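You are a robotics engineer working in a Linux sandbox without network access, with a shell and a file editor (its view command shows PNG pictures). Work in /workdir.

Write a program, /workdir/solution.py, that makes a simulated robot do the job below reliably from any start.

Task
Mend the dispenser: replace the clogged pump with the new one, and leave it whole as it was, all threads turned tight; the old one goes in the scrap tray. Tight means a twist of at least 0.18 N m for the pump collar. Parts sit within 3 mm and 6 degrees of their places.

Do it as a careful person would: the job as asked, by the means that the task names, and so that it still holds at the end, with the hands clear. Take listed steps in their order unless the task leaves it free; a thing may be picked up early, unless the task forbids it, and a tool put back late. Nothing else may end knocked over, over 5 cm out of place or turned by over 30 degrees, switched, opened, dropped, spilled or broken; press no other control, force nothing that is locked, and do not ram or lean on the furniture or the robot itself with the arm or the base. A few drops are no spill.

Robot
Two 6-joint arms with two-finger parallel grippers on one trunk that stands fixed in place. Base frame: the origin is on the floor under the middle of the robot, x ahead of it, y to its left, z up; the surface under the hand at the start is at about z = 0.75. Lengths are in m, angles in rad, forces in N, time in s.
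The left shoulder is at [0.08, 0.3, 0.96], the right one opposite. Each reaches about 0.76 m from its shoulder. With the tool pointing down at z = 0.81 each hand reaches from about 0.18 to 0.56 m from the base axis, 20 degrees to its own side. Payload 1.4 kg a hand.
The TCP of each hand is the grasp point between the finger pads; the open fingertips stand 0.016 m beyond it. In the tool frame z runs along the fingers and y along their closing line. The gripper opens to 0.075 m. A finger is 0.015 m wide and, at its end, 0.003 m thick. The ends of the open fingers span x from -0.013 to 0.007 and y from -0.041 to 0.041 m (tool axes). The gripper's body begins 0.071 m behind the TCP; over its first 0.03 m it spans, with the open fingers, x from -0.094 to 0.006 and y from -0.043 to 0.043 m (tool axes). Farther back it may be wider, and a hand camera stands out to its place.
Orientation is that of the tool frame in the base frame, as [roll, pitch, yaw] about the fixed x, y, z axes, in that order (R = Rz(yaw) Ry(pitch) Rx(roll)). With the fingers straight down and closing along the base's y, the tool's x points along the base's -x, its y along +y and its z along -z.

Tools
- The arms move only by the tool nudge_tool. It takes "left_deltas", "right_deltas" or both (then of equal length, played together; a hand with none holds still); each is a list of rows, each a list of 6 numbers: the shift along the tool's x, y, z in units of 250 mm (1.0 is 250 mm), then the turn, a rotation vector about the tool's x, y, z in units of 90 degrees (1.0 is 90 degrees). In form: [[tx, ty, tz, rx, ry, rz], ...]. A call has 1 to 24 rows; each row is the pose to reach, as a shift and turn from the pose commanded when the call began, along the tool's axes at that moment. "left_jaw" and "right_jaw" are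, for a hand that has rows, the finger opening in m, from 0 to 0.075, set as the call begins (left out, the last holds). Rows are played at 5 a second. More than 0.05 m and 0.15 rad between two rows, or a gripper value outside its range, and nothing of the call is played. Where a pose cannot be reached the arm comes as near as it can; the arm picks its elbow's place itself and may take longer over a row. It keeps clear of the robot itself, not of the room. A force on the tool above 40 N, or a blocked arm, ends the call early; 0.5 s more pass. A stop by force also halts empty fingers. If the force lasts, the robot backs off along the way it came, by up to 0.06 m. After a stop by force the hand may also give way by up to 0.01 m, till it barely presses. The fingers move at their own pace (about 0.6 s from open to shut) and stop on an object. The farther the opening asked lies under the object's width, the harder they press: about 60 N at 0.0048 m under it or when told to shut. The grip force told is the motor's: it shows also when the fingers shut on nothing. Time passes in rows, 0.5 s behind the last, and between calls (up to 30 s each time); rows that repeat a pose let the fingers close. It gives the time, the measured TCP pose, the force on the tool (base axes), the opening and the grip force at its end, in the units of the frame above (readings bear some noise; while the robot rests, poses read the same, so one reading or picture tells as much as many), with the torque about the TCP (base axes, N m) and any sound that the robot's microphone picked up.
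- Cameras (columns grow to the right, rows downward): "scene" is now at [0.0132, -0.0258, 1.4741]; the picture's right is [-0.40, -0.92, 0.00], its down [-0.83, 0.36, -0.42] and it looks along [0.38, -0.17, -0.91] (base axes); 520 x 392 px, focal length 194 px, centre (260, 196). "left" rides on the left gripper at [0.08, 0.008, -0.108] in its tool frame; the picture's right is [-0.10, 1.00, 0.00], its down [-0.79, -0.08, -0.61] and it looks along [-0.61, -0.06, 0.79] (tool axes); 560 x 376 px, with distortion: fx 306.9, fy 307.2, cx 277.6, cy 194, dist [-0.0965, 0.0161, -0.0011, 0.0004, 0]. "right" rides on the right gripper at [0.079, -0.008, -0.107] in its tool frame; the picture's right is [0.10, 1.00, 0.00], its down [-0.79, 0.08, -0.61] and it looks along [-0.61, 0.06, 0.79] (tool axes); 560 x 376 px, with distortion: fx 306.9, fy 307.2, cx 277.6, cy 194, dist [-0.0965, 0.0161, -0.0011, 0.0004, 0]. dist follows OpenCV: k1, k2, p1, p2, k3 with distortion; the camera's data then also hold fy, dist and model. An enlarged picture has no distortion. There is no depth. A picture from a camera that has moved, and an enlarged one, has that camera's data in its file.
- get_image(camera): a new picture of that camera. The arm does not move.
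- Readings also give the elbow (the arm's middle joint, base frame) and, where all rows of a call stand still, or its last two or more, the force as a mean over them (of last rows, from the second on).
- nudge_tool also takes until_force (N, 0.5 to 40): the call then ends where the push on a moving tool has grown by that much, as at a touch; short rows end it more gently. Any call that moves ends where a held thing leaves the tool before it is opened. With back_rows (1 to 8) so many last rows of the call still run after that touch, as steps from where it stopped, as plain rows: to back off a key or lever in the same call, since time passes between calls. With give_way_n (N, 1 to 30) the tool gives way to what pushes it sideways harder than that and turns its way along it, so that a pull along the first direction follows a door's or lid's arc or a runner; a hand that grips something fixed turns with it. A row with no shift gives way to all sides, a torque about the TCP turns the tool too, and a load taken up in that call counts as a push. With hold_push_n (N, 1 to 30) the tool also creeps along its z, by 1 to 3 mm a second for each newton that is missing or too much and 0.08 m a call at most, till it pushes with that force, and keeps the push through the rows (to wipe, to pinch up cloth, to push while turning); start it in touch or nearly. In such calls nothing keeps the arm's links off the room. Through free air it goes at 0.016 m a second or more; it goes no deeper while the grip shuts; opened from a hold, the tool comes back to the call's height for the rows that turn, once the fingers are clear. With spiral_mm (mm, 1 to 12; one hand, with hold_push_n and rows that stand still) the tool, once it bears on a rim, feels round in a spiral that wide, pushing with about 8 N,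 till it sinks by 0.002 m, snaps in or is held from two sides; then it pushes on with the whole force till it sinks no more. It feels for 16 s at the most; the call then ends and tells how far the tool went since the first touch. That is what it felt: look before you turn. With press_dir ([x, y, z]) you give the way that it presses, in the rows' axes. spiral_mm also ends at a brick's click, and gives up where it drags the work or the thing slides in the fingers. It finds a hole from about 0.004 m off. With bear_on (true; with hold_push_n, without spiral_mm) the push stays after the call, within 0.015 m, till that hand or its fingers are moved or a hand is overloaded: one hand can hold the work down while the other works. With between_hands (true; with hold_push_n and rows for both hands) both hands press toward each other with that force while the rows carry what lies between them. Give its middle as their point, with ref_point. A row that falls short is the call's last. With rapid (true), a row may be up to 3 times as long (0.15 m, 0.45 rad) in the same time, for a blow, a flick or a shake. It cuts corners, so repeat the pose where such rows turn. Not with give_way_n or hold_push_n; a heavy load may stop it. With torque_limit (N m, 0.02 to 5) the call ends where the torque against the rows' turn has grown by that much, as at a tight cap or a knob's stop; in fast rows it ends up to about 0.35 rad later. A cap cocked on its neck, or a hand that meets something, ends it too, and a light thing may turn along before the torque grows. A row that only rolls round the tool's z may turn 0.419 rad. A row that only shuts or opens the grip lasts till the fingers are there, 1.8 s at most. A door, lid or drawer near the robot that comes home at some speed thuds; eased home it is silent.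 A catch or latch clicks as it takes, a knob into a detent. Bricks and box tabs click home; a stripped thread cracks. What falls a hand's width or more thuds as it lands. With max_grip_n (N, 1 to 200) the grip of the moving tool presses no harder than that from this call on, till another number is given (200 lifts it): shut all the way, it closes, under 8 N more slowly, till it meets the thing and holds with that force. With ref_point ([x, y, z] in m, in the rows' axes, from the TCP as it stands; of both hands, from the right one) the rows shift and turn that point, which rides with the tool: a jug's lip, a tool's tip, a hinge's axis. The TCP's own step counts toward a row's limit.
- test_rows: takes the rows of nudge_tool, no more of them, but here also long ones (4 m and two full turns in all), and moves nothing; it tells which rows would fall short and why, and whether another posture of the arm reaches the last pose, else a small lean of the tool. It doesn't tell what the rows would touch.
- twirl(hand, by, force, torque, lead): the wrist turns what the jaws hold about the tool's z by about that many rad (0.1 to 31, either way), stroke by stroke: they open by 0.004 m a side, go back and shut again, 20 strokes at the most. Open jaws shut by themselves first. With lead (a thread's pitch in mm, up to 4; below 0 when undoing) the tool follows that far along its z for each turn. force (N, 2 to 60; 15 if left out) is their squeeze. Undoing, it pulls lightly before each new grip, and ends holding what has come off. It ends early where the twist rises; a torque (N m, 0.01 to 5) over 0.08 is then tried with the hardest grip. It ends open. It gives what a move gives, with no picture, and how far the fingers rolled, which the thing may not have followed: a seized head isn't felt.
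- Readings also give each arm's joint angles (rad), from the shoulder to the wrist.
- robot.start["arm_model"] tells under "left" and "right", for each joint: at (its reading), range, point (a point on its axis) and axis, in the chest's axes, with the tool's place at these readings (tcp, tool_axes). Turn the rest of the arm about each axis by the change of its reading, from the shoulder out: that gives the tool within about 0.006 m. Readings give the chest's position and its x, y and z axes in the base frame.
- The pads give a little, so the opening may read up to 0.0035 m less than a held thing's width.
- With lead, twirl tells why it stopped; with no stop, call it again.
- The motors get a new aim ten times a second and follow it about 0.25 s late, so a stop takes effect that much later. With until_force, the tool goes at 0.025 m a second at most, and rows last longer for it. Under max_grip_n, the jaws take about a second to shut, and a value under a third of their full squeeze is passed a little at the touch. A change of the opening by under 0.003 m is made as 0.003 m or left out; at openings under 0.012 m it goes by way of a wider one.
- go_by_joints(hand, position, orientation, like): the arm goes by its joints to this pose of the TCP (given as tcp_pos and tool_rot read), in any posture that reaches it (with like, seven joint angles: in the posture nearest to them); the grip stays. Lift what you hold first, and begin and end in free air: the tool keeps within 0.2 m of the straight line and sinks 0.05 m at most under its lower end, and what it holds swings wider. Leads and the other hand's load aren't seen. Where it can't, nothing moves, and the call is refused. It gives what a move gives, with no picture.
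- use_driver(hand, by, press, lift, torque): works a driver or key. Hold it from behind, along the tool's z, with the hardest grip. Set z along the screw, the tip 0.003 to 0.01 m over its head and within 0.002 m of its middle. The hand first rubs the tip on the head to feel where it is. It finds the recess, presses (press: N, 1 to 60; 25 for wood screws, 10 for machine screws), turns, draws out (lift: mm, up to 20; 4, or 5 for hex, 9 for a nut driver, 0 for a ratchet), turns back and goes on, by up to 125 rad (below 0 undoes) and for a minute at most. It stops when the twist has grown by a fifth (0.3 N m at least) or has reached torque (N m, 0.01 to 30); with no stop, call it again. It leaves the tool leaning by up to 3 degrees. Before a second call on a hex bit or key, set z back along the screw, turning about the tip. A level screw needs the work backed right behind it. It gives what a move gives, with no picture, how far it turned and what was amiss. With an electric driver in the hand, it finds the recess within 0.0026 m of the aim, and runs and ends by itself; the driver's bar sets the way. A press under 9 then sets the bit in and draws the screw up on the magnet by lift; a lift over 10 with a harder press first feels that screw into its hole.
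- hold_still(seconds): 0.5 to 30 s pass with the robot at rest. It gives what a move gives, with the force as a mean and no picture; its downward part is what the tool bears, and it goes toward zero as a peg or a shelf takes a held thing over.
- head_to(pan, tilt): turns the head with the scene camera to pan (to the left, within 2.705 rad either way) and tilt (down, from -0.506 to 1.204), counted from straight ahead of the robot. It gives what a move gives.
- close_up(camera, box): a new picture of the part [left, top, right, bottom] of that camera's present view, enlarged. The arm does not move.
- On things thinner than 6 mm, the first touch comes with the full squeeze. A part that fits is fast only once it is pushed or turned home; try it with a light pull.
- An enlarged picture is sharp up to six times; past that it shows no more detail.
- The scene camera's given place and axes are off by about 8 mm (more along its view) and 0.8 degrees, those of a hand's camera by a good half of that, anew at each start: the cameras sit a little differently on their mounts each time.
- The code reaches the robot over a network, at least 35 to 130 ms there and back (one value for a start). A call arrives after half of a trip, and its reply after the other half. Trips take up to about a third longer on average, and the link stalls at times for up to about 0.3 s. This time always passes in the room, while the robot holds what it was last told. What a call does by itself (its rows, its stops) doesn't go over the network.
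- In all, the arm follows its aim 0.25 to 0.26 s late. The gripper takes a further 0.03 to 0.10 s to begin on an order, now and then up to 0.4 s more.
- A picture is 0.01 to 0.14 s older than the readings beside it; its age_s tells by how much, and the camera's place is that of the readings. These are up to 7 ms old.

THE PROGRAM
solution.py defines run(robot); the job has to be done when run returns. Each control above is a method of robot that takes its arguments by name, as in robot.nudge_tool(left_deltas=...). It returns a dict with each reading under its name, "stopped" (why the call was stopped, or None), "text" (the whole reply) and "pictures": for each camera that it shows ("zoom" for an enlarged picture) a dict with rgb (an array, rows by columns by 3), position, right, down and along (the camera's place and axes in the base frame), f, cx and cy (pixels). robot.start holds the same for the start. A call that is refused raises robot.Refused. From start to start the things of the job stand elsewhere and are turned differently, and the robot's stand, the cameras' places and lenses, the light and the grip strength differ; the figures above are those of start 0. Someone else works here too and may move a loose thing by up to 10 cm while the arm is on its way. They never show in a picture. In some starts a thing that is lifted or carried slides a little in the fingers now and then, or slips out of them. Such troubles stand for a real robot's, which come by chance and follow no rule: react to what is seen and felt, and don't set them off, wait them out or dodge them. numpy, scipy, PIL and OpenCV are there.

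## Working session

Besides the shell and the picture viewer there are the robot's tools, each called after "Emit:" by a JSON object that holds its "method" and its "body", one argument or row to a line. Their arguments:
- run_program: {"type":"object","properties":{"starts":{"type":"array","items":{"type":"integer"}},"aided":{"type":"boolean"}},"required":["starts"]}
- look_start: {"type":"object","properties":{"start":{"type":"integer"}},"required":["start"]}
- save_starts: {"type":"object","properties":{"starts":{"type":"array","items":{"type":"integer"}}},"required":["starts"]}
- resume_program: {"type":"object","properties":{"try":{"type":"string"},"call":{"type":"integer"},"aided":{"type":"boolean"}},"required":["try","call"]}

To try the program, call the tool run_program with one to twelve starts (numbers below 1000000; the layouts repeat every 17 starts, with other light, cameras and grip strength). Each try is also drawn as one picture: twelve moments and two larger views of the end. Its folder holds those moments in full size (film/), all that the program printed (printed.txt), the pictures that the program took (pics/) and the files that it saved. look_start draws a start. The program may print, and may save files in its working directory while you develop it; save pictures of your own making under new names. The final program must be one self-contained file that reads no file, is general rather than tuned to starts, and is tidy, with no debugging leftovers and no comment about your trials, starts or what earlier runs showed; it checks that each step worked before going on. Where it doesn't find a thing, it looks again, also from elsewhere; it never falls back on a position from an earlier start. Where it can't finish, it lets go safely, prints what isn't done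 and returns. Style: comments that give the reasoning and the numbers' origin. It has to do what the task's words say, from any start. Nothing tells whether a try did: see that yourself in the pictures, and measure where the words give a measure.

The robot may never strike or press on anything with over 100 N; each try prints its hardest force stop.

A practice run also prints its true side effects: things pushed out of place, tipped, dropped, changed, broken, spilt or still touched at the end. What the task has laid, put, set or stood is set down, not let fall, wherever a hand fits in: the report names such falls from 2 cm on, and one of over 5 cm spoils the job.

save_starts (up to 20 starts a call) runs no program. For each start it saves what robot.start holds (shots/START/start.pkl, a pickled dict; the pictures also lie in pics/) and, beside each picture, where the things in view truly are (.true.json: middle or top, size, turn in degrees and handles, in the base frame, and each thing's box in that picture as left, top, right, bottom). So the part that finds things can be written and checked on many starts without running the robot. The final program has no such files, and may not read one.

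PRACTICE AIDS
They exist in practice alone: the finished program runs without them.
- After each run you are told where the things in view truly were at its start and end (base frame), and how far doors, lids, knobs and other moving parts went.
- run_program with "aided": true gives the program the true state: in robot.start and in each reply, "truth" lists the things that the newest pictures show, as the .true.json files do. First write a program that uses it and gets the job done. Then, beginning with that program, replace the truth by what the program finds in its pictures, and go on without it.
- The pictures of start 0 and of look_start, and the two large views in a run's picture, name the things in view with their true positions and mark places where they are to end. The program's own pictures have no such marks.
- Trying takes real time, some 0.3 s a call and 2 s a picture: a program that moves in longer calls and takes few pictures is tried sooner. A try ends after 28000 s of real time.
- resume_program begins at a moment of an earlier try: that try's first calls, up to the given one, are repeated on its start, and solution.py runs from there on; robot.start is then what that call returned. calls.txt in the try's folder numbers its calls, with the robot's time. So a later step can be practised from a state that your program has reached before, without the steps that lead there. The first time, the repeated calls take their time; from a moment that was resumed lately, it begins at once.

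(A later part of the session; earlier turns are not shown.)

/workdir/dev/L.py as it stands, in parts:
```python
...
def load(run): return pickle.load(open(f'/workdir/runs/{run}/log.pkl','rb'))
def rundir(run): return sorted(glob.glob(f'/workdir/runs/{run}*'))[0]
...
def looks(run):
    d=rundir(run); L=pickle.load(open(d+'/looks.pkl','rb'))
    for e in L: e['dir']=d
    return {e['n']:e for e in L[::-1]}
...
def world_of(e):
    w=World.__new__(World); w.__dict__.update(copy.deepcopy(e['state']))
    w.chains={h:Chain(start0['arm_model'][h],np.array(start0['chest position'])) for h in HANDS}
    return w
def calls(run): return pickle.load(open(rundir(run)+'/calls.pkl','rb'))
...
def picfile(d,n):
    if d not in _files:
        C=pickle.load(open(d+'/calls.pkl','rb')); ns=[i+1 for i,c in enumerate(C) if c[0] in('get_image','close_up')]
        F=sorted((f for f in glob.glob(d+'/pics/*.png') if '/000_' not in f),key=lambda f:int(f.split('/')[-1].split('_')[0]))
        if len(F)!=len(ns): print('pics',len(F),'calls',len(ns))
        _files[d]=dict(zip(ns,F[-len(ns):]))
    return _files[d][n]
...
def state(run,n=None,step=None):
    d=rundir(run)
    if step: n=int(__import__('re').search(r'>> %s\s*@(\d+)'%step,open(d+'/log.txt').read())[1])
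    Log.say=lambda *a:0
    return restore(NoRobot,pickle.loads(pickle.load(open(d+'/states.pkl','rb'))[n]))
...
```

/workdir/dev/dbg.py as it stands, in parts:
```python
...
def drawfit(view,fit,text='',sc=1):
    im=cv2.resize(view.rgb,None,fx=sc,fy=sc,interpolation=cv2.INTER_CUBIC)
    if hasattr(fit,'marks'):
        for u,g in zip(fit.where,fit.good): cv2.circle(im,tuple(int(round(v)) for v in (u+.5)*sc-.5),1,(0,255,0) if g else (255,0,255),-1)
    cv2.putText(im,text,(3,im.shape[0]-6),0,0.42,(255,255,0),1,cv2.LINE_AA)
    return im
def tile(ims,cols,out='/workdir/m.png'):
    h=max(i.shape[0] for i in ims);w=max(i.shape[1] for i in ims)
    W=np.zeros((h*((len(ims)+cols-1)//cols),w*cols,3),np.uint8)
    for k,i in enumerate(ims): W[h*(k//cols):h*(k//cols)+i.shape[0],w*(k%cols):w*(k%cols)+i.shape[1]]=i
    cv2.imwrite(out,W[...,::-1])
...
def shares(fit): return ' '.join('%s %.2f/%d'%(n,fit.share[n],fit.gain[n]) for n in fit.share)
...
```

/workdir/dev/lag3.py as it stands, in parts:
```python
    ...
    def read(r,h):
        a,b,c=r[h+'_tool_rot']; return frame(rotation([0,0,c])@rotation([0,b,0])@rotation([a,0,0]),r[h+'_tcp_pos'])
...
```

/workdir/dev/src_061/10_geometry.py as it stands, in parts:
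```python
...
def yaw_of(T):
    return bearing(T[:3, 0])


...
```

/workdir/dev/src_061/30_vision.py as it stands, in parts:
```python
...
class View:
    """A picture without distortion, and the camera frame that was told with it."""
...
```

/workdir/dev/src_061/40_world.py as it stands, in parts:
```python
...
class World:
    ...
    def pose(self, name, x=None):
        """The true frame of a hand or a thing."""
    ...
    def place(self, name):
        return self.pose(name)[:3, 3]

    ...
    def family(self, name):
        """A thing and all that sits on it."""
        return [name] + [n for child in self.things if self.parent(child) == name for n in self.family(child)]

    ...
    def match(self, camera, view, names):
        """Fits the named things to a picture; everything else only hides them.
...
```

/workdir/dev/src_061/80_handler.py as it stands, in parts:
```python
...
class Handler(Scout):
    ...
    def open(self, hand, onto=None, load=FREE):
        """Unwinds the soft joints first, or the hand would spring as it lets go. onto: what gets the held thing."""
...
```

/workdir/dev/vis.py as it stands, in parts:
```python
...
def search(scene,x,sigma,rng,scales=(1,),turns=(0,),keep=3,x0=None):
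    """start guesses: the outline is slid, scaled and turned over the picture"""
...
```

View /workdir/m.png

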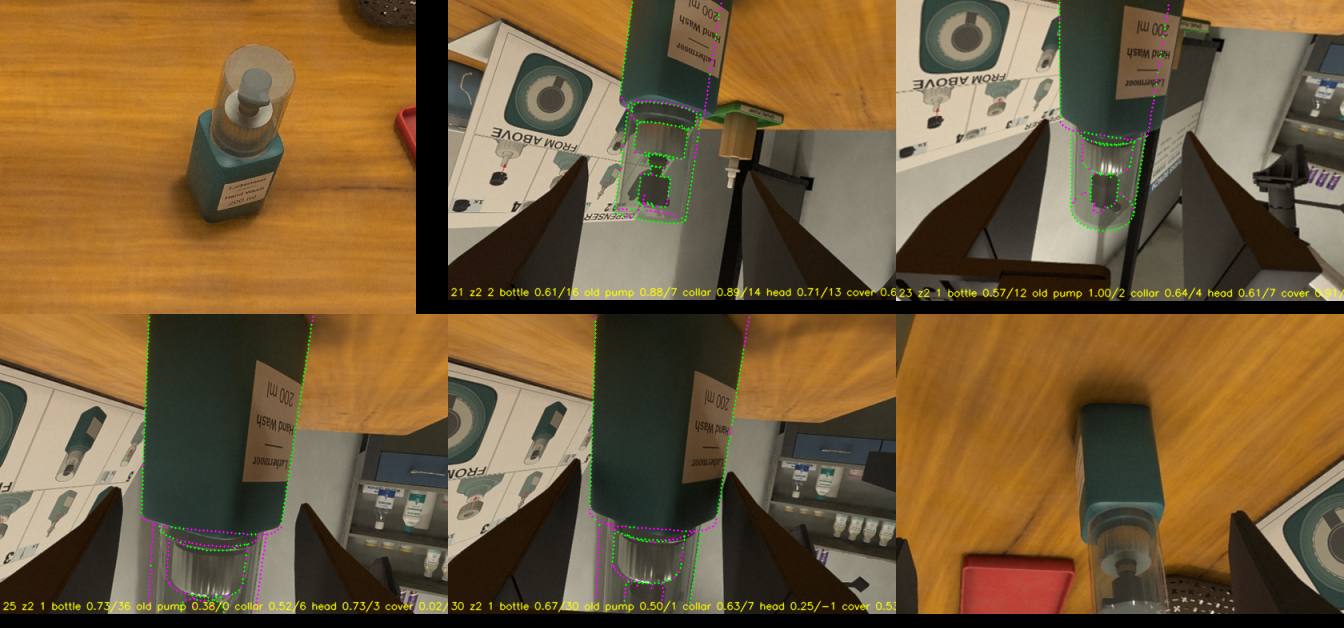

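```bash
cd /workdir/dev; sed -n '/locate scene bottle/,/take_off/p' ../runs/061_start122/log.txt | head -30 | cut -c1-150; sed -n '/^def likely_places/,/^def /p' ../src/30_vision.py;  sed -n '/^class Marks/,/^def likely/p' ../src/30_vision.py
```

```text
>> locate scene bottle @13 t9
 #16 look scene x3.9 z2 3 bottle 0.42/4 old pump 0.50/0 collar 0.79/16 head 0.68/14 cover 0.37/1
 #16 look scene x3.9 z2 3 bottle 0.39/0 old pump 0.50/0 collar 0.79/15 head 0.74/17 cover 0.41/2
 #16 look scene x3.9 z2 3 bottle 0.50/7 old pump 0.50/0 collar 0.81/16 head 0.65/12 cover 0.35/1
 #16 look scene x3.9 z2 3 bottle 0.35/-1 old pump 0.50/0 collar 0.60/9 head 0.83/19 cover 0.44/5
 #16 look scene x3.9 z2 3 bottle 0.34/-2 old pump 1.00/0 collar 0.78/16 head 0.66/12 cover 0.40/2
 #16 look scene x3.9 z2 3 bottle 0.35/0 old pump 0.50/0 collar 0.81/16 head 0.59/10 cover 0.39/2
 #16 look scene x3.9 z2 10 bottle 0.19/-12 old pump 0.33/0 collar 0.45/1 head 0.56/8 cover 0.51/8
 #16 look scene x3.9 z2 13 bottle 0.13/-14 old pump 0.50/0 collar 0.56/4 head 0.67/14 cover 0.51/7
 #16 look scene x3.9 z2 13 bottle 0.15/-14 old pump 0.75/1 collar 0.56/4 head 0.62/12 cover 0.50/7
 #16 look scene x3.9 z2 11 bottle 0.16/-14 old pump 0.67/0 collar 0.48/2 head 0.47/10 cover 0.62/9
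 #16 look scene x3.9 z2 13 bottle 0.14/-15 old pump 0.67/0 collar 0.52/4 head 0.54/10 cover 0.53/7
 #16 look scene x3.9 z2 13 bottle 0.13/-14 old pump 0.75/0 collar 0.56/4 head 0.61/12 cover 0.55/7
 #16 look scene x4.0 z2 17 bottle 0.20/-9 old pump 0.83/1 collar 0.69/7 head 0.35/-2 cover 0.40/0
 #16 look scene x4.0 z2 15 bottle 0.26/-9 old pump 0.60/0 collar 0.59/4 head 0.27/-4 cover 0.43/3
 #16 look scene x4.0 z2 15 bottle 0.28/-9 old pump 0.60/0 collar 0.69/7 head 0.29/-3 cover 0.38/0
 #16 look scene x4.0 z2 15 bottle 0.17/-12 old pump 0.67/0 collar 0.56/3 head 0.26/-4 cover 0.43/3
 #16 look scene x4.0 z2 17 bottle 0.24/-9 old pump 0.67/0 collar 0.66/5 head 0.35/-2 cover 0.34/-1
 #16 look scene x4.0 z2 16 bottle 0.28/-7 old pump 0.80/0 collar 0.56/3 head 0.29/-4 cover 0.43/1
    = bottle est [438.2, -125.7, 750.0] yaw -43 tilt 0.0
 #17 t27 nudge l 13x[-96.3, -294.0, 67.6, 20.8, -4.7, 39.9] {'left_jaw': 0.024} p [507.0, 224.4, 980.3] F [-0.9, 0.1, -0.7] Mz 0.0 w 23.6 g 0 
 #18 look left x1.9 z2 5 spares 1.00/46 new pump 0.91/57
 #19 t31 nudge l 13x[242.2, 118.6, -157.9, -19.4, 3.1, -41.6]  p [261.8, 420.7, 1000.0] F [1.8, 1.4, -0.8] Mz 0.0 w 23.6 g 0 
    = bottle est [435.0, -125.4, 750.0] yaw -43 tilt 0.0
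    = spares est [551.9, 210.9, 750.0] yaw 26 tilt 0.0
    = scrap est [469.9, -374.9, 750.0] yaw 105 tilt 0.0
>> take_off cover @19 t31
def likely_places(view, eye, name):
    """Where on the table a thing of one colour may stand: that colour within its outline, bare wood round it.

    The wood tells the dispenser from its drawings on the leaflet."""
    solid = SHAPES[name][0]
    corners = solid.points[4::8]
    inside = solid.middle + np.vstack([k * (corners - solid.middle) for k in (0.4, 0.8)])
    foot = corners[:4] + np.sign(corners[:4]) * [0.015, 0.015, 0]
    around = np.vstack([foot + t * (np.roll(foot, 1, 0) - foot) for t in (0, 0.25, 0.5, 0.75)])
    places = lattice(np.arange(0.2, 0.72, 0.007), np.arange(-0.65, 0.65, 0.007), [TABLE_Z]).reshape(-1, 3)
    looks = {colour: likeness(colour, view.smooth).astype(np.float32) for colour in (solid.colour, "wood")}

    def share(colour, points):
        pixels = view.pixels(apply(inv(eye), places[:, None] + points)).astype(np.float32)
        return cv2.remap(looks[colour], pixels[..., 0], pixels[..., 1], cv2.INTER_LINEAR).mean(1)

    yaws = np.arange(0, 180, 15) * DEG
    scores = np.array([share(solid.colour, apply(spin(yaw), inside)) * share("wood", apply(spin(yaw), around))
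                       for yaw in yaws])
    least = max(0.1, scores.max() / 2)
    for _ in range(3):
        k, top = np.unravel_index(scores.argmax(), scores.shape)
        if scores[k, top] > least:
            yield standing(places[top], yaws[k])
        scores[:, norm(places - places[top]) < 0.05] = 0
class Marks:
    """The outline points that can be seen of all things, with the frames (camera axes) as given.

    bodies: {name: solids}; screens: (solid, frame) pairs that only hide."""

    def __init__(self, view, bodies, frames, screens, gap=5, border=2):
        self.view, rows = view, []
        for name, solids in bodies.items():
            for solid in solids:
                points, normals, crease = outline(view, solid, frames[name], gap)
                seen = view.holds(view.pixels(apply(frames[name], points)), border)
                rows += [(name, solid, *row) for row in zip(points[seen], normals[seen], crease[seen])]
        column = lambda k, *shape: np.array([row[k] for row in rows]).reshape(len(rows), *shape)
        self.owner, self.solid, self.crease = column(0), column(1), column(4).astype(bool)
        self.points, self.normals = column(2, 3), column(3, 2)
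        placed, seen = self.placed(frames), np.ones(len(rows), bool)
        hiders = [(solid, frames[name]) for name in bodies for solid in bodies[name] if not solid.clear]
        # An outline must not hide itself, and the hands' shapes are known only to 2 mm.
        for k, (solid, T) in enumerate(hiders + screens):
            margin = -2 * MM if k >= len(hiders) else 0.3 * MM
            seen[seen] = ~solid.hides(inv(T)[:3, 3], apply(inv(T), placed[seen]), margin)
        for key in ("owner", "solid", "crease", "points", "normals"):
            setattr(self, key, getattr(self, key)[seen])
        self.weight = np.array([solid.weight for solid in self.solid])
        self.colour = np.array([None if c else s.colour for s, c in zip(self.solid, self.crease)], object)

    def placed(self, frames):
        placed = np.zeros_like(self.points)
        for name in np.unique(self.owner):
            placed[self.owner == name] = apply(frames[name], self.points[self.owner == name])
        return placed

    def pixels(self, frames):
        return self.view.pixels(self.placed(frames))

    def edges(self, frames, reach):
        """The likeliest edge along each normal: its pixel, and its strength from 0 to 1."""
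        start, normals = self.pixels(frames), self.normals[:, None]
        steps = np.arange(-reach - 4.0, reach + 5)
        line = start[:, None] + steps[:, None] * normals
        rgb = np.mean([self.view.colours(line + k * normals[..., ::-1] * [-1, 1]) for k in (-1.5, 0, 1.5)], 0)
        slope = norm(rgb[:, 4:-2] - rgb[:, 2:-4])
        score = slope / (slope + 0.1 * (rgb[:, 3:-3].mean(2) + 25))
        for colour in set(self.colour) - {None}:
            like = likeness(colour, rgb[self.colour == colour])
            suits = (0.05 + 0.95 * like[:, :-6]) * (1 - 0.6 * like[:, 6:])
            # Colour tells which edge is meant. Close by it counts for less, as a glossy rim turns grey.
            score[self.colour == colour] *= np.maximum(suits, 0.5 if reach <= 3 else 0)
        peak = np.pad((slope[:, 1:-1] >= slope[:, :-2]) & (slope[:, 1:-1] > slope[:, 2:]), ((0, 0), (1, 1)))
        score, steps = score * peak * self.view.holds(line[:, 3:-3]), steps[3:-3]
        k = np.clip((score * np.exp(-0.5 * (steps / reach) ** 2)).argmax(1), 1, len(steps) - 2)
        before, at, after = (slope[np.arange(len(k)), k + d] for d in (-1, 0, 1))
        offset = steps[k] + np.clip(0.5 * (before - after) / np.minimum(before - 2 * at + after, -1e-6), -1, 1)
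        return start + offset[:, None] * self.normals, score[np.arange(len(k)), k]


def slopes(function, x):
    """A function's value and its Jacobian."""
    value = function(x)
    return value, np.stack([(function(x + 1e-4 * e) - value) / 1e-4 for e in np.eye(len(x))], -1)


class Fit:
    """Lays bodies on a picture's edges.

    scene(z) gives the bodies' frames and the screens, in camera axes; z is
    scaled so that what was known before the picture is 0 +- 1."""

    def __init__(self, view, bodies, scene, z, reaches=(6, 4, 3, 2)):
        self.view, self.z, self.covariance, self.score = view, z, np.eye(len(z)), -np.inf
        self.found, self.share, self.gain = 0.0, dict.fromkeys(bodies, 0.0), dict.fromkeys(bodies, 0.0)
        for reach in reaches:
            frames, screens = scene(z)
            marks = Marks(view, bodies, frames, screens)
            if len(marks.points) < 8:
                return
            edges, strength = marks.edges(frames, reach)
            miss, J = slopes(lambda z: ((marks.pixels(scene(z)[0]) - edges) * marks.normals).sum(1), z)
            step = np.zeros(len(z))
            # Ever tighter robust weights let stray edges drop out. Neighbouring
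            # points err together, so each counts as good to about two pixels.
            for width in np.maximum(reach / np.array([1, 2, 3, 3, 3]), 0.7):
                weight = strength ** 2 * marks.weight / (1 + ((miss + J @ step) / width) ** 2) ** 2 / (1 + width) ** 2
                information = J.T @ (J * weight[:, None]) + np.eye(len(z))
                step = -np.linalg.solve(information, J.T @ (weight * miss) + z)
            z = z + step
        good = (np.abs(miss + J @ step) < 1.3) & (strength > 0.25)
        self.z, self.covariance, self.marks, self.good = z, np.linalg.inv(information), marks, good
        gains = (good * strength - 0.2) * marks.weight  # chance gives about 0.2 a point
        self.score = gains.sum() - 0.5 * z @ z
        self.found = np.average(good, weights=marks.weight)  # the share of the outlines that lies on edges
        for name in np.unique(marks.owner):
            mine = marks.owner == name
            self.share[name], self.gain[name] = np.average(good[mine], weights=marks.weight[mine]), gains[mine].sum()


def guesses(view, bodies, scene, z, keep=3):
    """Starts for a Fit: the outlines slid, scaled and turned as far as z's doubt allows."""
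    frames, screens = scene(z)
    marks = Marks(view, bodies, frames, screens, gap=6, border=-30)
    if len(marks.points) < 8:
        return []
    start, J = slopes(lambda z: marks.pixels(scene(z)[0]), z)
    middle = start.mean(0)
    arms = start - middle
    reach = int(np.clip(1.6 * norm(J.mean(0)).max(), 2, 90))  # 3.2 sigma, in half-size pixels
    size = np.sqrt((arms ** 2).sum(1).mean())
    ranges = []
    for field in (arms, arms[:, ::-1] * [-1, 1]):  # growing, turning; steps move the outline by 3 pixels
        sigma = norm(np.einsum("ni,nik->k", field, J)) / (arms ** 2).sum()
        n = min(int(2.5 * sigma * size / 3 + 0.5), 3)
        ranges.append(np.arange(-n, n + 1) * max(3 / size, 2.5 * sigma / 3.5))
    pad, padded, maps = 3 * reach + 40, {}, []
    for colour, normal in zip(marks.colour, marks.normals):
        key = colour, int(round(bearing(normal) / (np.pi / 8))) % 16
        if key not in padded:
            padded[key] = np.pad(view.edge_map(*key), pad)
        maps.append(padded[key])
    peaks = []
    for grow in ranges[0]:
        for turn in ranges[1]:
            moved = start + grow * arms + turn * arms[:, ::-1] * [-1, 1]
            votes = np.zeros((2 * reach + 1, 2 * reach + 1), np.float32)
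            for edge, weight, (i, j) in zip(maps, marks.weight, np.round(moved / 2 + 0.25).astype(int) + pad):
                patch = edge[max(j - reach, 0):j + reach + 1, max(i - reach, 0):i + reach + 1]
                if patch.shape == votes.shape:
                    votes += weight * patch
            for _ in range(2):
                j, i = np.unravel_index(votes.argmax(), votes.shape)
                peaks.append((votes[j, i], moved + 2 * np.array([i - reach, j - reach])))
                votes[max(j - 3, 0):j + 4, max(i - 3, 0):i + 4] = -np.inf
    goals, starts = [], []
    for _, goal in sorted(peaks, key=lambda peak: -peak[0]):
        if len(goals) < keep and all(norm(goal - other).mean() > 6 for other in goals):
            goals.append(goal)
            guess, weight = z, 2 / len(goal)
            for _ in range(2):
                miss, J = slopes(lambda z: (marks.pixels(scene(z)[0]) - goal).ravel(), guess)
                guess = guess - np.linalg.solve(weight * J.T @ J + np.eye(len(z)), weight * J.T @ miss + guess)
            starts.append(guess)
    return starts


def best_fit(view, bodies, scene, n):
    zero = np.zeros(n)
    fits = [Fit(view, bodies, scene, z) for z in [zero] + guesses(view, bodies, scene, zero)]
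    return max(fits, key=lambda fit: fit.score)


def nozzle_turn(view, T):
    """How far a head at T (camera axes) is to be turned to have its nozzle where the picture has it, or None.

    From some sides the nozzle is black on black, but its top always has the very shade of the head's top."""
    colours = lambda points: view.colours(view.pixels(apply(T, points * MM)))
    own = np.median(colours(lattice([-5, 0, 5], [-5, 0, 5], [22])[:, :, 0]), (0, 1))
    turns = np.arange(-180, 180, 2) * DEG

    def alike(xs, ys):
        points = lattice(xs, ys, [20]).reshape(-1, 3)
        ratios = np.log((colours(np.array([apply(spin(turn), points) for turn in turns])) + 8) / (own + 8))
        shade = ratios.mean(2)
        return np.exp(-(shade / 0.25) ** 2 - (norm(ratios - shade[..., None]) / 0.1) ** 2).mean(1)

    across, along = np.arange(-2, 3), np.arange(-18, -12)
    votes = alike(across, along) * (1 - (2 * alike([-4.5, 4.5], along) + alike(across, [-22])) / 3)
    top, off = votes.max(), wrap(turns - turns[votes.argmax()])
    if top < max(0.35, 2 * votes[np.abs(off) > 30 * DEG].max()):
        return None
    return turns[votes.argmax()] + np.average(off, weights=np.maximum(votes - top / 2, 0))


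def likely_places(view, eye, name):
```

```bash
cd /workdir/dev; cat > /tmp/a.py <<'EOF'
from L import *
m=state('061_start122',13); w=m.world; d=rundir('061_start122'); C=calls('061_start122')
print([(i+1,c[0],c[1]) for i,c in enumerate(C[:17])][10:])
E=[dict(e,dir=d) for e in pickle.load(open(d+'/looks.pkl','rb')) if e['n']==16]
pic=dict(E[0]['pic']); 
import json
f=picfile(d,14); J=json.load(open(f[:-4]+'.json')); print(J)
v=View(dict(J,rgb=cv2.imread(f)[...,::-1]))
ims=[]
for e in E[:6]:
    w=world_of(e); fit=w.match('scene',v,e['names'])[0]; print(np.round(w.place('bottle'),3),round(yaw_of(w.pose('bottle'))/DEG),shares(fit))
    ims.append(drawfit(v,fit,'',2)[60:620,380:800])
tile(ims[:3],3)
EOF
PYTHONPATH=.:$PYTHONPATH python3 /tmp/a.py
```

```text
[(11, 'close_up', {'camera': 'scene', 'box': [166, 128, 253, 194]}), (12, 'close_up', {'camera': 'scene', 'box': [172, 137, 259, 202]}), (13, 'close_up', {'camera': 'scene', 'box': [152, 134, 239, 199]}), (14, 'close_up', {'camera': 'scene', 'box': [243, 147, 330, 213]}), (15, 'close_up', {'camera': 'scene', 'box': [116, 169, 203, 235]}), (16, 'close_up', {'camera': 'scene', 'box': [135, 122, 221, 187]}), (17, 'nudge_tool', {'left_deltas': [[np.float64(-0.035025372936589694), np.float64(-0.10690939884323447), np.float64(0.024592796122922422), np.float64(0.019373229877098233), np.float64(-0.005048359267655067), np.float64(0.041119393226342046)], [np.float64(-0.07005074587317939), np.float64(-0.21381879768646916), np.float64(0.04918559224584573), np.float64(0.039072674032467954), np.float64(-0.010083839352407213), np.float64(0.08208509061740198)], [np.float64(-0.10507611880976953), np.float64(-0.32072819652970364), np.float64(0.0737783883687686), np.float64(0.059097725285730436), np.float64(-0.015093538619578708), np.float64(0.12289579027639105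)], [np.float64(-0.14010149174635966), np.float64(-0.4276375953729381), np.float64(0.09837118449169102), np.float64(0.07944777206797835), np.float64(-0.020064510424502042), np.float64(0.16355018149133152)], [np.float64(-0.17512686468294936), np.float64(-0.5345469942161725), np.float64(0.12296398061461433), np.float64(0.10012219603709714), np.float64(-0.024983740340542914), np.float64(0.20404694031441456)], [np.float64(-0.21015223761953905), np.float64(-0.6414563930594073), np.float64(0.14755677673753675), np.float64(0.12112036953568354), np.float64(-0.02983812306422923), np.float64(0.2443847250911909)], [np.float64(-0.2451776105561292), np.float64(-0.7483657919026417), np.float64(0.17214957286046007), np.float64(0.14244165287099061), np.float64(-0.03461443888564966), np.float64(0.2845621719057213)], [np.float64(-0.2802029834927189), np.float64(-0.8552751907458761), np.float64(0.1967423689833825), np.float64(0.16408539139433878), np.float64(-0.039299329608597326), np.float64(0.32457788990672576)], [np.float64(-0.315228356429309), np.float64(-0.9621845895891109), np.float64(0.22133516510630535), np.float64(0.1860509123551489), np.float64(-0.04387927380024946), np.float64(0.3644304564782721)], [np.float64(-0.3502537293658987), np.float64(-1.0690939884323454), np.float64(0.24592796122922866), np.float64(0.20833752150213722), np.float64(-0.048340561244426185), np.float64(0.40411841221657924)], [np.float64(-0.38527910230248885), np.float64(-1.17600338727558), np.float64(0.2705207573521511), np.float64(0.23094449940122463), np.float64(-0.05266926646558373), np.float64(0.4436402556720557)], [np.float64(-0.38527910230248885), np.float64(-1.17600338727558), np.float64(0.2705207573521511), np.float64(0.23094449940122463), np.float64(-0.05266926646558373), np.float64(0.4436402556720557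)], [np.float64(-0.38527910230248885), np.float64(-1.17600338727558), np.float64(0.2705207573521511), np.float64(0.23094449940122463), np.float64(-0.05266926646558373), np.float64(0.4436402556720557)]], 'left_jaw': 0.024})]
{'position': [0.0219, -0.0, 1.4769], 'right': [-0.0003, -1.0, 0.0], 'down': [-0.8908, 0.0003, -0.4543], 'along': [0.4543, -0.0001, -0.8908], 'f': 1203.2, 'cx': 102.6, 'cy': 291.0, 'age_s': 0.095}
[ 0.44 -0.11  0.75] -75 bottle 0.42/4 old pump 0.50/0 collar 0.79/16 head 0.68/14 cover 0.37/1
[ 0.44 -0.11  0.75] -60 bottle 0.39/0 old pump 0.50/0 collar 0.79/15 head 0.74/17 cover 0.41/2
[ 0.44 -0.11  0.75] -45 bottle 0.50/7 old pump 0.50/0 collar 0.81/16 head 0.65/12 cover 0.35/1
[ 0.44 -0.11  0.75] -30 bottle 0.35/-1 old pump 0.50/0 collar 0.60/9 head 0.83/19 cover 0.44/5
[ 0.44 -0.11  0.75] -15 bottle 0.34/-2 old pump 1.00/0 collar 0.78/16 head 0.66/12 cover 0.40/2
[ 0.44 -0.11  0.75] 0 bottle 0.35/0 old pump 0.50/0 collar 0.81/16 head 0.59/10 cover 0.39/2
```

View /workdir/m.png

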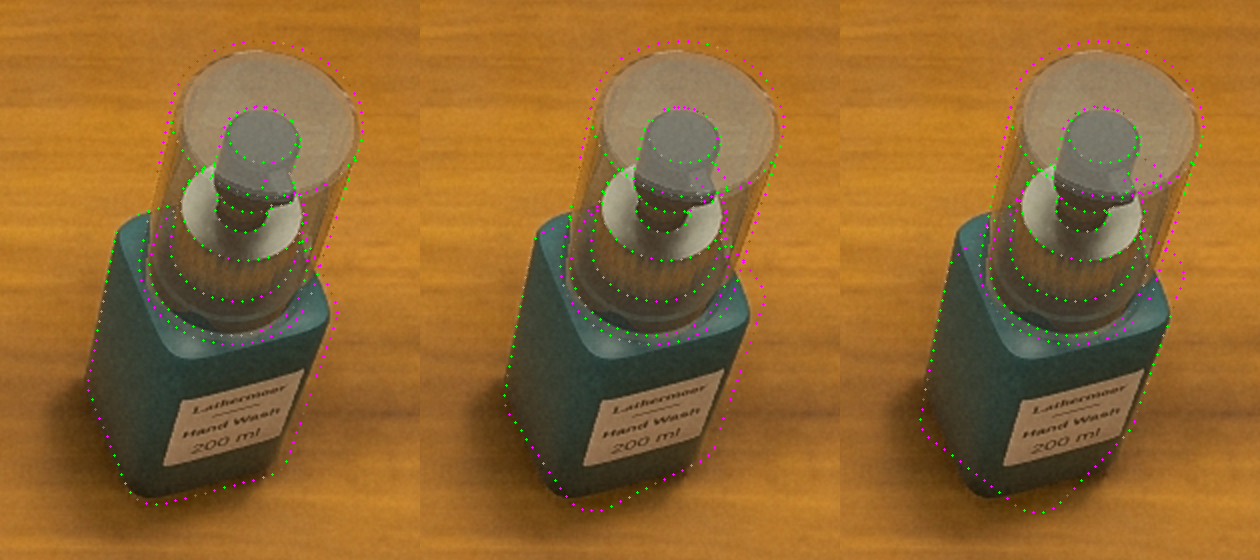

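```bash
cd /workdir/dev; cat ../src/40_world.py; cat > /tmp/a.py <<'EOF'
import glob,re
for d in sorted(glob.glob('/workdir/runs/0[3-6][13489]_*')):
    try: t=open(d+'/log.txt').read()
    except: continue
    if not t.startswith(' #1 t') and '>> survey  @2' not in t[:600]: continue
    out=[]
    for name in('scrap','spares','bottle'):
        m=re.search(r'>> locate scene %s.*?\n(.*?)    = '%name,t,re.S)
        if not m: continue
        c=[(int(g),float(s),int(z)) for z,s,g in re.findall(r'z2 (\d+) %s ([\d.]+)/(-?\d+)'%name,m[1])]
        out.append('%s %d/%.2f/z%d'%(name[:3],*max(c)) if c else '-')
    if 'bot' in ' '.join(out) and (min(float(o.split('/')[1]) for o in out if '/' in o)<.76): print(d[-12:],*out)
EOF
python3 /tmp/a.py
```

```text
# ------------------------------------------------------------------- world

def doubt(xy, z, tilt, yaw):
    """Standard deviations of a frame, from mm and degrees."""
    return np.array([xy * MM, xy * MM, z * MM, tilt * DEG, tilt * DEG, yaw * DEG])


class World:
    """A Kalman filter over where the hands, cameras and things truly are.

    The hands lie up to 20 mm and 7 degrees from their readings. That error is
    kept as joint offsets, sag under the arm's weight, an offset of the tool and
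    a small rest that holds only near the present posture. Each thing hangs on
    a parent (the room, a hand or another thing). Every picture improves all."""

    ARM_DOUBT = np.r_[np.array([0.8, 2.5, 2.5, 3, 1.5, 2.2]) * DEG, np.array([0.15, 0.15, 0.5, 1]) * DEG,
                      doubt(2.5, 5, 0.7, 0.7)]
    REST_DOUBT = doubt(1.5, 1.5, 0.45, 0.45)
    SEATED = doubt(0.1, 0.1, 0.1, 0.5)

    def __init__(self, start):
        chest = np.array(start["chest position"])
        self.chains = {h: Chain(start["arm_model"][h], chest) for h in HANDS}
        self.x, self.P, self.slots = np.zeros(0), np.zeros((0, 0)), {}
        self.things, self.mounts, self.readings, self.read, self.q, self.levers = {}, {}, start, {}, {}, {}
        self.reset("scene", np.r_[8 * MM, 8 * MM, 15 * MM, [0.8 * DEG] * 3])  # as the task gives it
        self.scene_told = np.eye(4)
        for hand in HANDS:
            self.reset(hand, self.ARM_DOUBT)
            self.reset(hand + " rest", self.REST_DOUBT)
        self.note(start)
        for name, y in (("scrap", -0.2), ("spares", 0.2), ("bottle", 0)):  # to be looked for ahead of the robot
            self.lose(name, shift(0.45, y))
        for name in ("old pump", "collar", "head", "cover"):
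            self.put(name, "bottle", shift(z=SEAT[name]), self.SEATED)
        self.put("new pump", "spares", shift(z=SPARE_SEAT), doubt(1, 0.5, 1, 1))
        self.told_mounts = {h: inv(self.read[h]) @ View(start["pictures"][h]).told for h in HANDS}
        for hand in HANDS:
            self.fit_mount(hand, View(start["pictures"][hand]))

    def reset(self, slot, sigma):
        if slot not in self.slots:
            self.slots[slot] = len(self.x) + np.arange(len(sigma))
            self.x, self.P = np.pad(self.x, (0, len(sigma))), np.pad(self.P, (0, len(sigma)))
        k = self.slots[slot]
        self.x[k], self.P[k], self.P[:, k] = 0, 0, 0
        self.P[k, k] = sigma ** 2

    def loosen(self, slot, sigma, axes=np.eye(4)):
        """Adds doubt; for a thing, `axes` (in its own frame) are those that it may have moved along and about."""
        R, k = axes[:3, :3], self.slots[slot]
        spread = np.block([[R, np.cross(axes[:3, 3], R.T).T], [0 * R, R]]) * sigma
        self.P[np.ix_(k, k)] += spread @ spread.T

    @contextmanager
    def supposing(self):
        """Whatever is put or taken in within this block is forgotten after it."""
        known = dict(self.things), self.x.copy(), self.P.copy()
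        try:
            yield
        finally:
            self.things, self.x, self.P = known

    def note(self, reply):
        """Takes in new readings. The rest of a hand's error fades as its joints move on."""
        if "left_tcp_pos" not in reply:
            return
        self.readings = reply
        for hand in HANDS:
            q = np.array(reply[hand + "_joint angles"])[Chain.JOINTS]
            travel = norm(q - self.q.get(hand, q))
            if travel > 0.004:  # more than the readings' noise
                keep, k = np.exp(-travel / 1.5 - 0.02), self.slots[hand + " rest"]
                self.x[k] *= keep
                self.P[k] *= keep
                self.P[:, k] *= keep
                self.loosen(hand + " rest", self.REST_DOUBT * np.sqrt(1 - keep ** 2))
            self.q[hand], self.levers[hand] = q, self.lever(hand, q)
            roll, pitch, yaw = reply[hand + "_tool_rot"]
            R = rotation([0, 0, yaw]) @ rotation([0, pitch, 0]) @ rotation([roll, 0, 0])
            self.read[hand] = frame(R, reply[hand + "_tcp_pos"])

    def lever(self, hand, q):
        """How the arm's error terms shift and turn the tool (base axes) in a posture."""
        T, points, J = self.chains[hand].forward(q)
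        # Rough link masses (kg), their middles and the joint that carries each.
        links = ((1.4, points[1:3].mean(0), 1), (1.0, points[2:4].mean(0), 2), (0.7, points[4], 3),
                 (0.8, apply(T, [-0.035, 0, -0.1]), 5))
        load = [sum(9.8 * mass * np.cross(middle - points[j], -UP) @ J[3:, j] for mass, middle, k in links if k >= j)
                for j in range(1, 5)]
        return np.hstack([J, J[:, 1:5] * load, np.kron(np.eye(2), T[:3, :3])])

    def width(self, hand):
        return self.readings[hand + "_width"]

    def pose(self, name, x=None):
        """The true frame of a hand or a thing."""
        x = self.x if x is None else x
        if name is None:
            return np.eye(4)
        if name in HANDS:
            error = self.levers[name] @ x[self.slots[name]] + x[self.slots[name + " rest"]]
            T = self.read[name]
            return frame(rotation(error[3:]) @ T[:3, :3], T[:3, 3] + error[:3])
        parent, T = self.things[name]
        return self.pose(parent, x) @ T @ twist(x[self.slots[name]])

    def place(self, name):
        return self.pose(name)[:3, 3]

    def height_doubt(self, name):
        J = slopes(lambda x: self.pose(name, x)[2, 3], self.x)[1]
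        return np.sqrt(J @ self.P @ J)

    def between(self, parent, name):
        return inv(self.pose(parent)) @ self.pose(name)

    def camera(self, name, x=None):
        x = self.x if x is None else x
        if name == "scene":
            return self.scene_told @ twist(x[self.slots["scene"]])
        return self.pose(name, x) @ self.mounts[name]

    def note_view(self, camera, view):
        """Takes in the camera frame that came with a picture; it has more digits than the readings."""
        if camera == "scene":
            self.scene_told = view.told
        else:
            self.read[camera] = view.told @ inv(self.told_mounts[camera])
        return view

    def as_read(self, hand, goal):
        """What the readings will say when the hand truly is at the goal."""
        q, _ = self.chains[hand].solve(goal, self.q[hand])
        for _ in range(2):
            keep = np.exp(-norm(q - self.q[hand]) / 1.5)
            error = self.lever(hand, q) @ self.x[self.slots[hand]] + keep * self.x[self.slots[hand + " rest"]]
            read = frame(rotation(-error[3:]) @ goal[:3, :3], goal[:3, 3] - error[:3])
            q, _ = self.chains[hand].solve(read, q)
        return read

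    def put(self, name, parent, T, sigma):
        """Hangs a thing on a parent, at T in the parent's frame. sigma is along and about the parent's axes."""
        self.things[name] = parent, T
        self.reset(name, np.zeros(6))
        self.loosen(name, sigma, waist(name) @ frame(T[:3, :3].T))

    def lose(self, name, T):
        """Keeps a thing out of sight and out of the way till it is found: under the floor where it last was."""
        self.put(name, None, standing(T[:3, 3], yaw_of(T), -1), doubt(0, 0, 0, 0))

    def rehang(self, name, parent, S=np.eye(4)):
        """Hangs a thing on another parent, where it is; or moved by S in its own frame."""
        k = self.slots[name]
        T, A = self.between(parent, name) @ S, np.eye(len(self.x))
        A[k] = slopes(lambda x: untwist(inv(self.pose(parent, x) @ T) @ self.pose(name, x) @ S), self.x)[1]
        self.things[name], self.x[k], self.P = (parent, T), 0, A @ self.P @ A.T

    def observe(self, function, sigma):
        """Takes in that function(state) is zero, give or take sigma."""
        miss, J = slopes(function, self.x)
        gain = self.P @ J.T @ np.linalg.inv(J @ self.P @ J.T + np.diag(np.square(sigma)))
        self.x, self.P = self.x - gain @ miss, self.P - gain @ J @ self.P

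    def rests(self, name, T):
        """Takes in that a thing rests on the table, as high and as tilted as the frame T."""
        self.rehang(name, None)
        self.loosen(name, doubt(1, 3, 2, 1), frame(T[:3, :3].T))
        self.observe(lambda x: (self.pose(name, x) - T)[2], [0.1 * DEG] * 3 + [0.2 * MM])

    def gripped(self, hand, name):
        """Takes in that the jaws have shut on a thing: its axis then lies midway between them."""
        self.rehang(name, hand)
        self.loosen(name, np.r_[0.5 * MM, 3 * MM, 0.5 * MM, 2 * DEG, DEG, 2 * DEG], self.between(name, hand))
        self.loosen(hand + " rest", doubt(0.7, 0.5, 0.2, 0.2))

        def skew(x):
            T = inv(self.pose(hand, x)) @ self.pose(name, x)
            axis, foot = T[:3, 2], T[:3, 3]
            square = np.sin(4 * np.arctan2(T[1, 0], T[1, 1])) / 4 if name == "bottle" else 0  # its sides are flat
            return np.r_[(foot - axis * (axis @ foot))[1], axis[1], square]

        self.observe(skew, [0.5 * MM, DEG, DEG])

    def shake(self, name, far):
        """Adds the doubt that a thing has moved by about `far` metres in the way that it is free to."""
        parent, turn = self.parent(name), far / 0.04
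        if parent in HANDS:  # it can slide and swing between the pads
            sigma = np.r_[far, 0.05 * far, far, 0.05 * turn, turn, 0.2 * turn]
            self.loosen(name, sigma, self.between(name, parent))
        elif parent is None:
            self.loosen(name, np.r_[far, far, 0, 0, 0, turn / 2], waist(name) @ frame(self.pose(name)[:3, :3].T))

    def parent(self, name):
        return self.things[name][0] if name in self.things else "lost"

    def root(self, name):
        """The thing that carries it on the table or in a hand; maybe itself."""
        return self.root(self.parent(name)) if self.parent(name) in self.things else name

    def held(self, hand):
        return next((name for name in self.things if self.parent(name) == hand), None)

    def bulk(self, name):
        """(solid, frame) pairs of a hand or a thing."""
        if name in HANDS:
            return hand_bulk(self.pose(name), self.width(name)) + wrist_bulk(self.pose(name), self.q[name])
        return bulk_at(name, self.pose(name))

    def skin(self, *names):
        return skin([pair for name in names for pair in self.bulk(name)])

    def family(self, name):
        """A thing and all that sits on it."""
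        return [name] + [n for child in self.things if self.parent(child) == name for n in self.family(child)]

    def finger_frames(self, hand, T):
        return {side: T @ shift(y=side * self.width(hand) / 2) for side in FINGERS}

    def fit_mount(self, hand, view):
        """Finds where a hand's camera sits from the fingers that it sees."""
        mount = self.told_mounts[hand]
        sigma = doubt(5, 6, 0.45, 0.45)  # as the task gives it

        def scene(z):
            T = inv(mount @ twist(sigma * z))
            return self.finger_frames(hand, T), [(PALM[0], T)]

        self.mounts[hand] = mount @ twist(sigma * best_fit(view, FINGERS, scene, 6).z)

    def match(self, camera, view, names):
        """Fits the named things to a picture; everything else only hides them.

        Returns the fit, and how its z changes the state."""
        others = [n for n in self.things if n not in names]
        eye = inv(self.camera(camera))
        fixed = [(solid, eye @ self.pose(n)) for n in others for solid in SHAPES[n] if not solid.clear]
        for hand in HANDS:
            T = eye @ self.pose(hand)
            fixed += [(solid, T) for solid in (PALM[:1] if hand == camera else PALM)]
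            fixed += [(solid, F) for side, F in self.finger_frames(hand, T).items() for solid in FINGERS[side]]

        def frames(x):
            eye = inv(self.camera(camera, x))
            return {name: eye @ self.pose(name, x) for name in names}

        # Only those few directions of the state matter that move the things in this picture.
        values, vectors = np.linalg.eigh(self.P)
        root = vectors * np.sqrt(np.maximum(values, 0))
        now = frames(self.x)
        moves = lambda x: np.concatenate([untwist(inv(now[n]) @ T) * np.repeat([1, 0.05], 3)
                                          for n, T in frames(x).items()])
        _, sizes, ways = np.linalg.svd(slopes(moves, self.x)[1] @ root, full_matrices=False)
        basis = root @ ways[sizes > min(0.03 * MM, sizes[0] / 2)].T
        scene = lambda z: (frames(self.x + basis @ z), fixed)
        return best_fit(view, {n: SHAPES[n] for n in names}, scene, basis.shape[1]), basis

    def accept(self, fit, basis):
        self.x = self.x + basis @ fit.z
        self.P = self.P - basis @ (np.eye(len(fit.z)) - fit.covariance) @ basis.T
/033_start75 scr 110/0.87/z2 spa 67/0.95/z1 bot 27/0.69/z2
/043_start10 scr 114/0.83/z1 spa 42/0.73/z7 bot 30/0.72/z19
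053_start104 scr 134/0.89/z6 spa 68/0.95/z20 bot 35/0.74/z10
053_start105 scr 134/0.83/z11 spa 60/0.83/z3 bot 27/0.63/z5
054_start109 scr 108/0.83/z3 spa 77/0.96/z6 bot 34/0.74/z2
054_start112 scr 110/0.82/z2 spa 36/0.67/z3 bot 36/0.73/z2
061_start119 scr 132/0.90/z10 spa 65/0.95/z3 bot 23/0.75/z3
061_start122 scr 130/0.81/z7 spa 51/0.80/z4 bot 7/0.50/z3
```

```bash
cd /workdir/dev; cat > /tmp/a.py <<'EOF'
from L import *
import re
for run in ('061_start122','053_start105','054_start112','033_start75'):
  S=pickle.load(open(rundir(run)+'/states.pkl','rb')); ks=sorted(S)
  for n in ks[1:5]+ks[-1:]:
    m=state(run,n); w=m.world; k=w.slots['scene']; print(run,n,np.round(w.x[k]*[1e3,1e3,1e3,57,57,57],1),np.round(np.sqrt(np.diag(w.P)[k])*[1e3,1e3,1e3,57,57,57],1))
run='061_start122'; d=rundir(run)
ims=[]
for name,n,pn in(('scrap',10,8),('spares',13,11)):
    m=state(run,13); w=m.world; f=picfile(d,pn); v=View(dict(json.load(open(f[:-4]+'.json')),rgb=cv2.imread(f)[...,::-1]))
    fit=w.match('scene',v,w.family(name))[0]; ims.append(drawfit(v,fit,shares(fit),1.3))
tile(ims,2)
EOF
PYTHONPATH=.:$PYTHONPATH python3 /tmp/a.py
```

```text
061_start122 7 [0. 0. 0. 0. 0. 0.] [ 8.   8.  15.   0.8  0.8  0.8]
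061_start122 10 [ 7.3 -3.1 11.4  0.4 -0.1  0.4] [6.8 6.7 6.2 0.4 0.4 0.7]
061_start122 13 [ 8.1 -2.7  7.6  0.3 -0.2  0.3] [6.2 5.9 4.2 0.3 0.3 0.6]
061_start122 19 [ 5.4 -1.7  4.5  0.  -0.3 -0.1] [5.6 5.1 3.5 0.3 0.3 0.5]
061_start122 897 [15.2 -3.   4.1 -0.1 -0.8 -1. ] [2.1 2.1 1.3 0.1 0.1 0.2]
053_start105 7 [0. 0. 0. 0. 0. 0.] [ 8.   8.  15.   0.8  0.8  0.8]
053_start105 10 [-5.3  2.5  6.4  0.5 -1.5  0.6] [6.8 6.7 6.1 0.4 0.4 0.7]
053_start105 13 [-5.3  3.1  2.7  0.5 -1.7  0.5] [6.2 5.8 4.  0.3 0.3 0.6]
053_start105 19 [-2.5  3.7 -0.2  0.3 -1.4  0.6] [5.6 4.9 3.2 0.3 0.3 0.5]
053_start105 698 [ 7.5  2.7 -0.6  0.3 -1.5  0.1] [4.8 4.3 2.7 0.3 0.3 0.5]
054_start112 7 [0. 0. 0. 0. 0. 0.] [ 8.   8.  15.   0.8  0.8  0.8]
054_start112 10 [ -1.1   0.4 -16.4   0.3   0.1  -0. ] [6.8 6.7 6.  0.4 0.5 0.7]
054_start112 13 [ -4.7   0.7 -11.8   0.5   0.2  -0.2] [6.3 5.9 4.4 0.3 0.3 0.6]
054_start112 19 [ -2.4   4.  -10.2   0.5   0.2  -0.3] [5.7 5.1 3.2 0.3 0.3 0.5]
054_start112 727 [ -0.2   6.3 -12.    0.4   0.3  -0.3] [5.2 4.7 2.8 0.3 0.3 0.5]
033_start75 7 [0. 0. 0. 0. 0. 0.] [ 8.   8.  15.   0.8  0.8  0.8]
033_start75 10 [-0.5 -0.4 -3.   0.3  0.1 -0.2] [6.9 6.7 5.9 0.5 0.5 0.7]
033_start75 13 [-0.8  0.2 -2.2  0.1  0.1 -0.4] [6.1 5.8 3.9 0.4 0.4 0.6]
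033_start75 19 [ 1.9  2.5 -2.5  0.1  0.  -0.3] [5.2 5.1 3.2 0.3 0.3 0.5]
033_start75 750 [ 1.   5.  -1.9 -0.2 -0.2 -0.1] [2.2 2.5 1.2 0.2 0.2 0.2]
```

View /workdir/m.png

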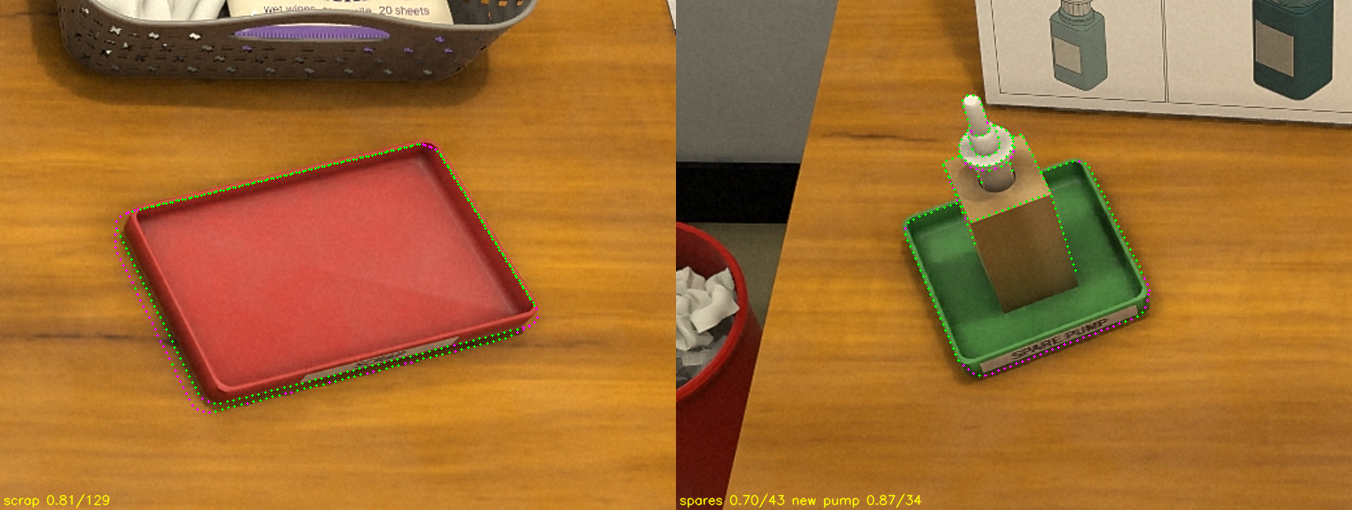

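```bash
cd /workdir/dev; ls; head -c 600 ../runs/061_start122/printed.txt; ls ../runs/061_start122; ls ../shots | tr '\n' ' '; ls ../runs/061_start122/pics | head -8
```

```text
006_start1.pkl
006_start6.pkl
L.py
R.pkl
X.pkl
_resume.py
a1.py
a2.py
a3.py
a4.py
a5.py
a6.py
b1.py
base.py
c1.py
c10.py
c11.py
c12.py
c2.py
c9.py
cand.py
d0.py
d1.py
d2.py
d3.py
d4.py
d5.py
d6.py
d7.py
dbg.py
drop.py
e1.py
e10.py
e11.py
e2.py
e3.py
e30.py
e4.py
e5.py
e6.py
e7.py
e9.py
ed.py
ex.py
fq.py
g1.py
g1x.py
g2.py
go.py
h1.py
ins.py
ins2.py
jump.py
k1.py
k2.py
k3.py
k4.py
kin.py
lag.py
lag2.py
lag3.py
lg.sh
lib.py
map1.py
mc.py
models.py
n1.py
n2.py
o6.txt
ov.py
p1.py
raw.py
reach.py
reg.py
regd.py
resume.py
s1.py
s2.py
s3.py
s5.py
sf.py
show.py
show2.py
slide.py
slip.py
spot.py
src_020
src_022
src_023
src_033
src_044
src_053
src_054
src_061
src_old
sum.sh
t.sh
t11.py
t51.py
vis.py
wrap.py
x1.py
x2.py
y1.py
z1.py
z2.py
z3.py
z4.py
the jaws read 0 mm on the bottle; looking again
the head is not where it was; looking again
the head's nozzle is not to be seen; looking again
the dispenser is mended
calls.pkl
calls.txt
film
film.png
log.txt
looks.pkl
pics
printed.txt
solution.py
states.pkl
0 1 10 11 12 13 14 15 16 2 3 4 5 6 7 8 9 000_left.json
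000_left.png
000_right.json
000_right.png
000_scene.json
000_scene.png
007_scene.json
007_scene.png
```

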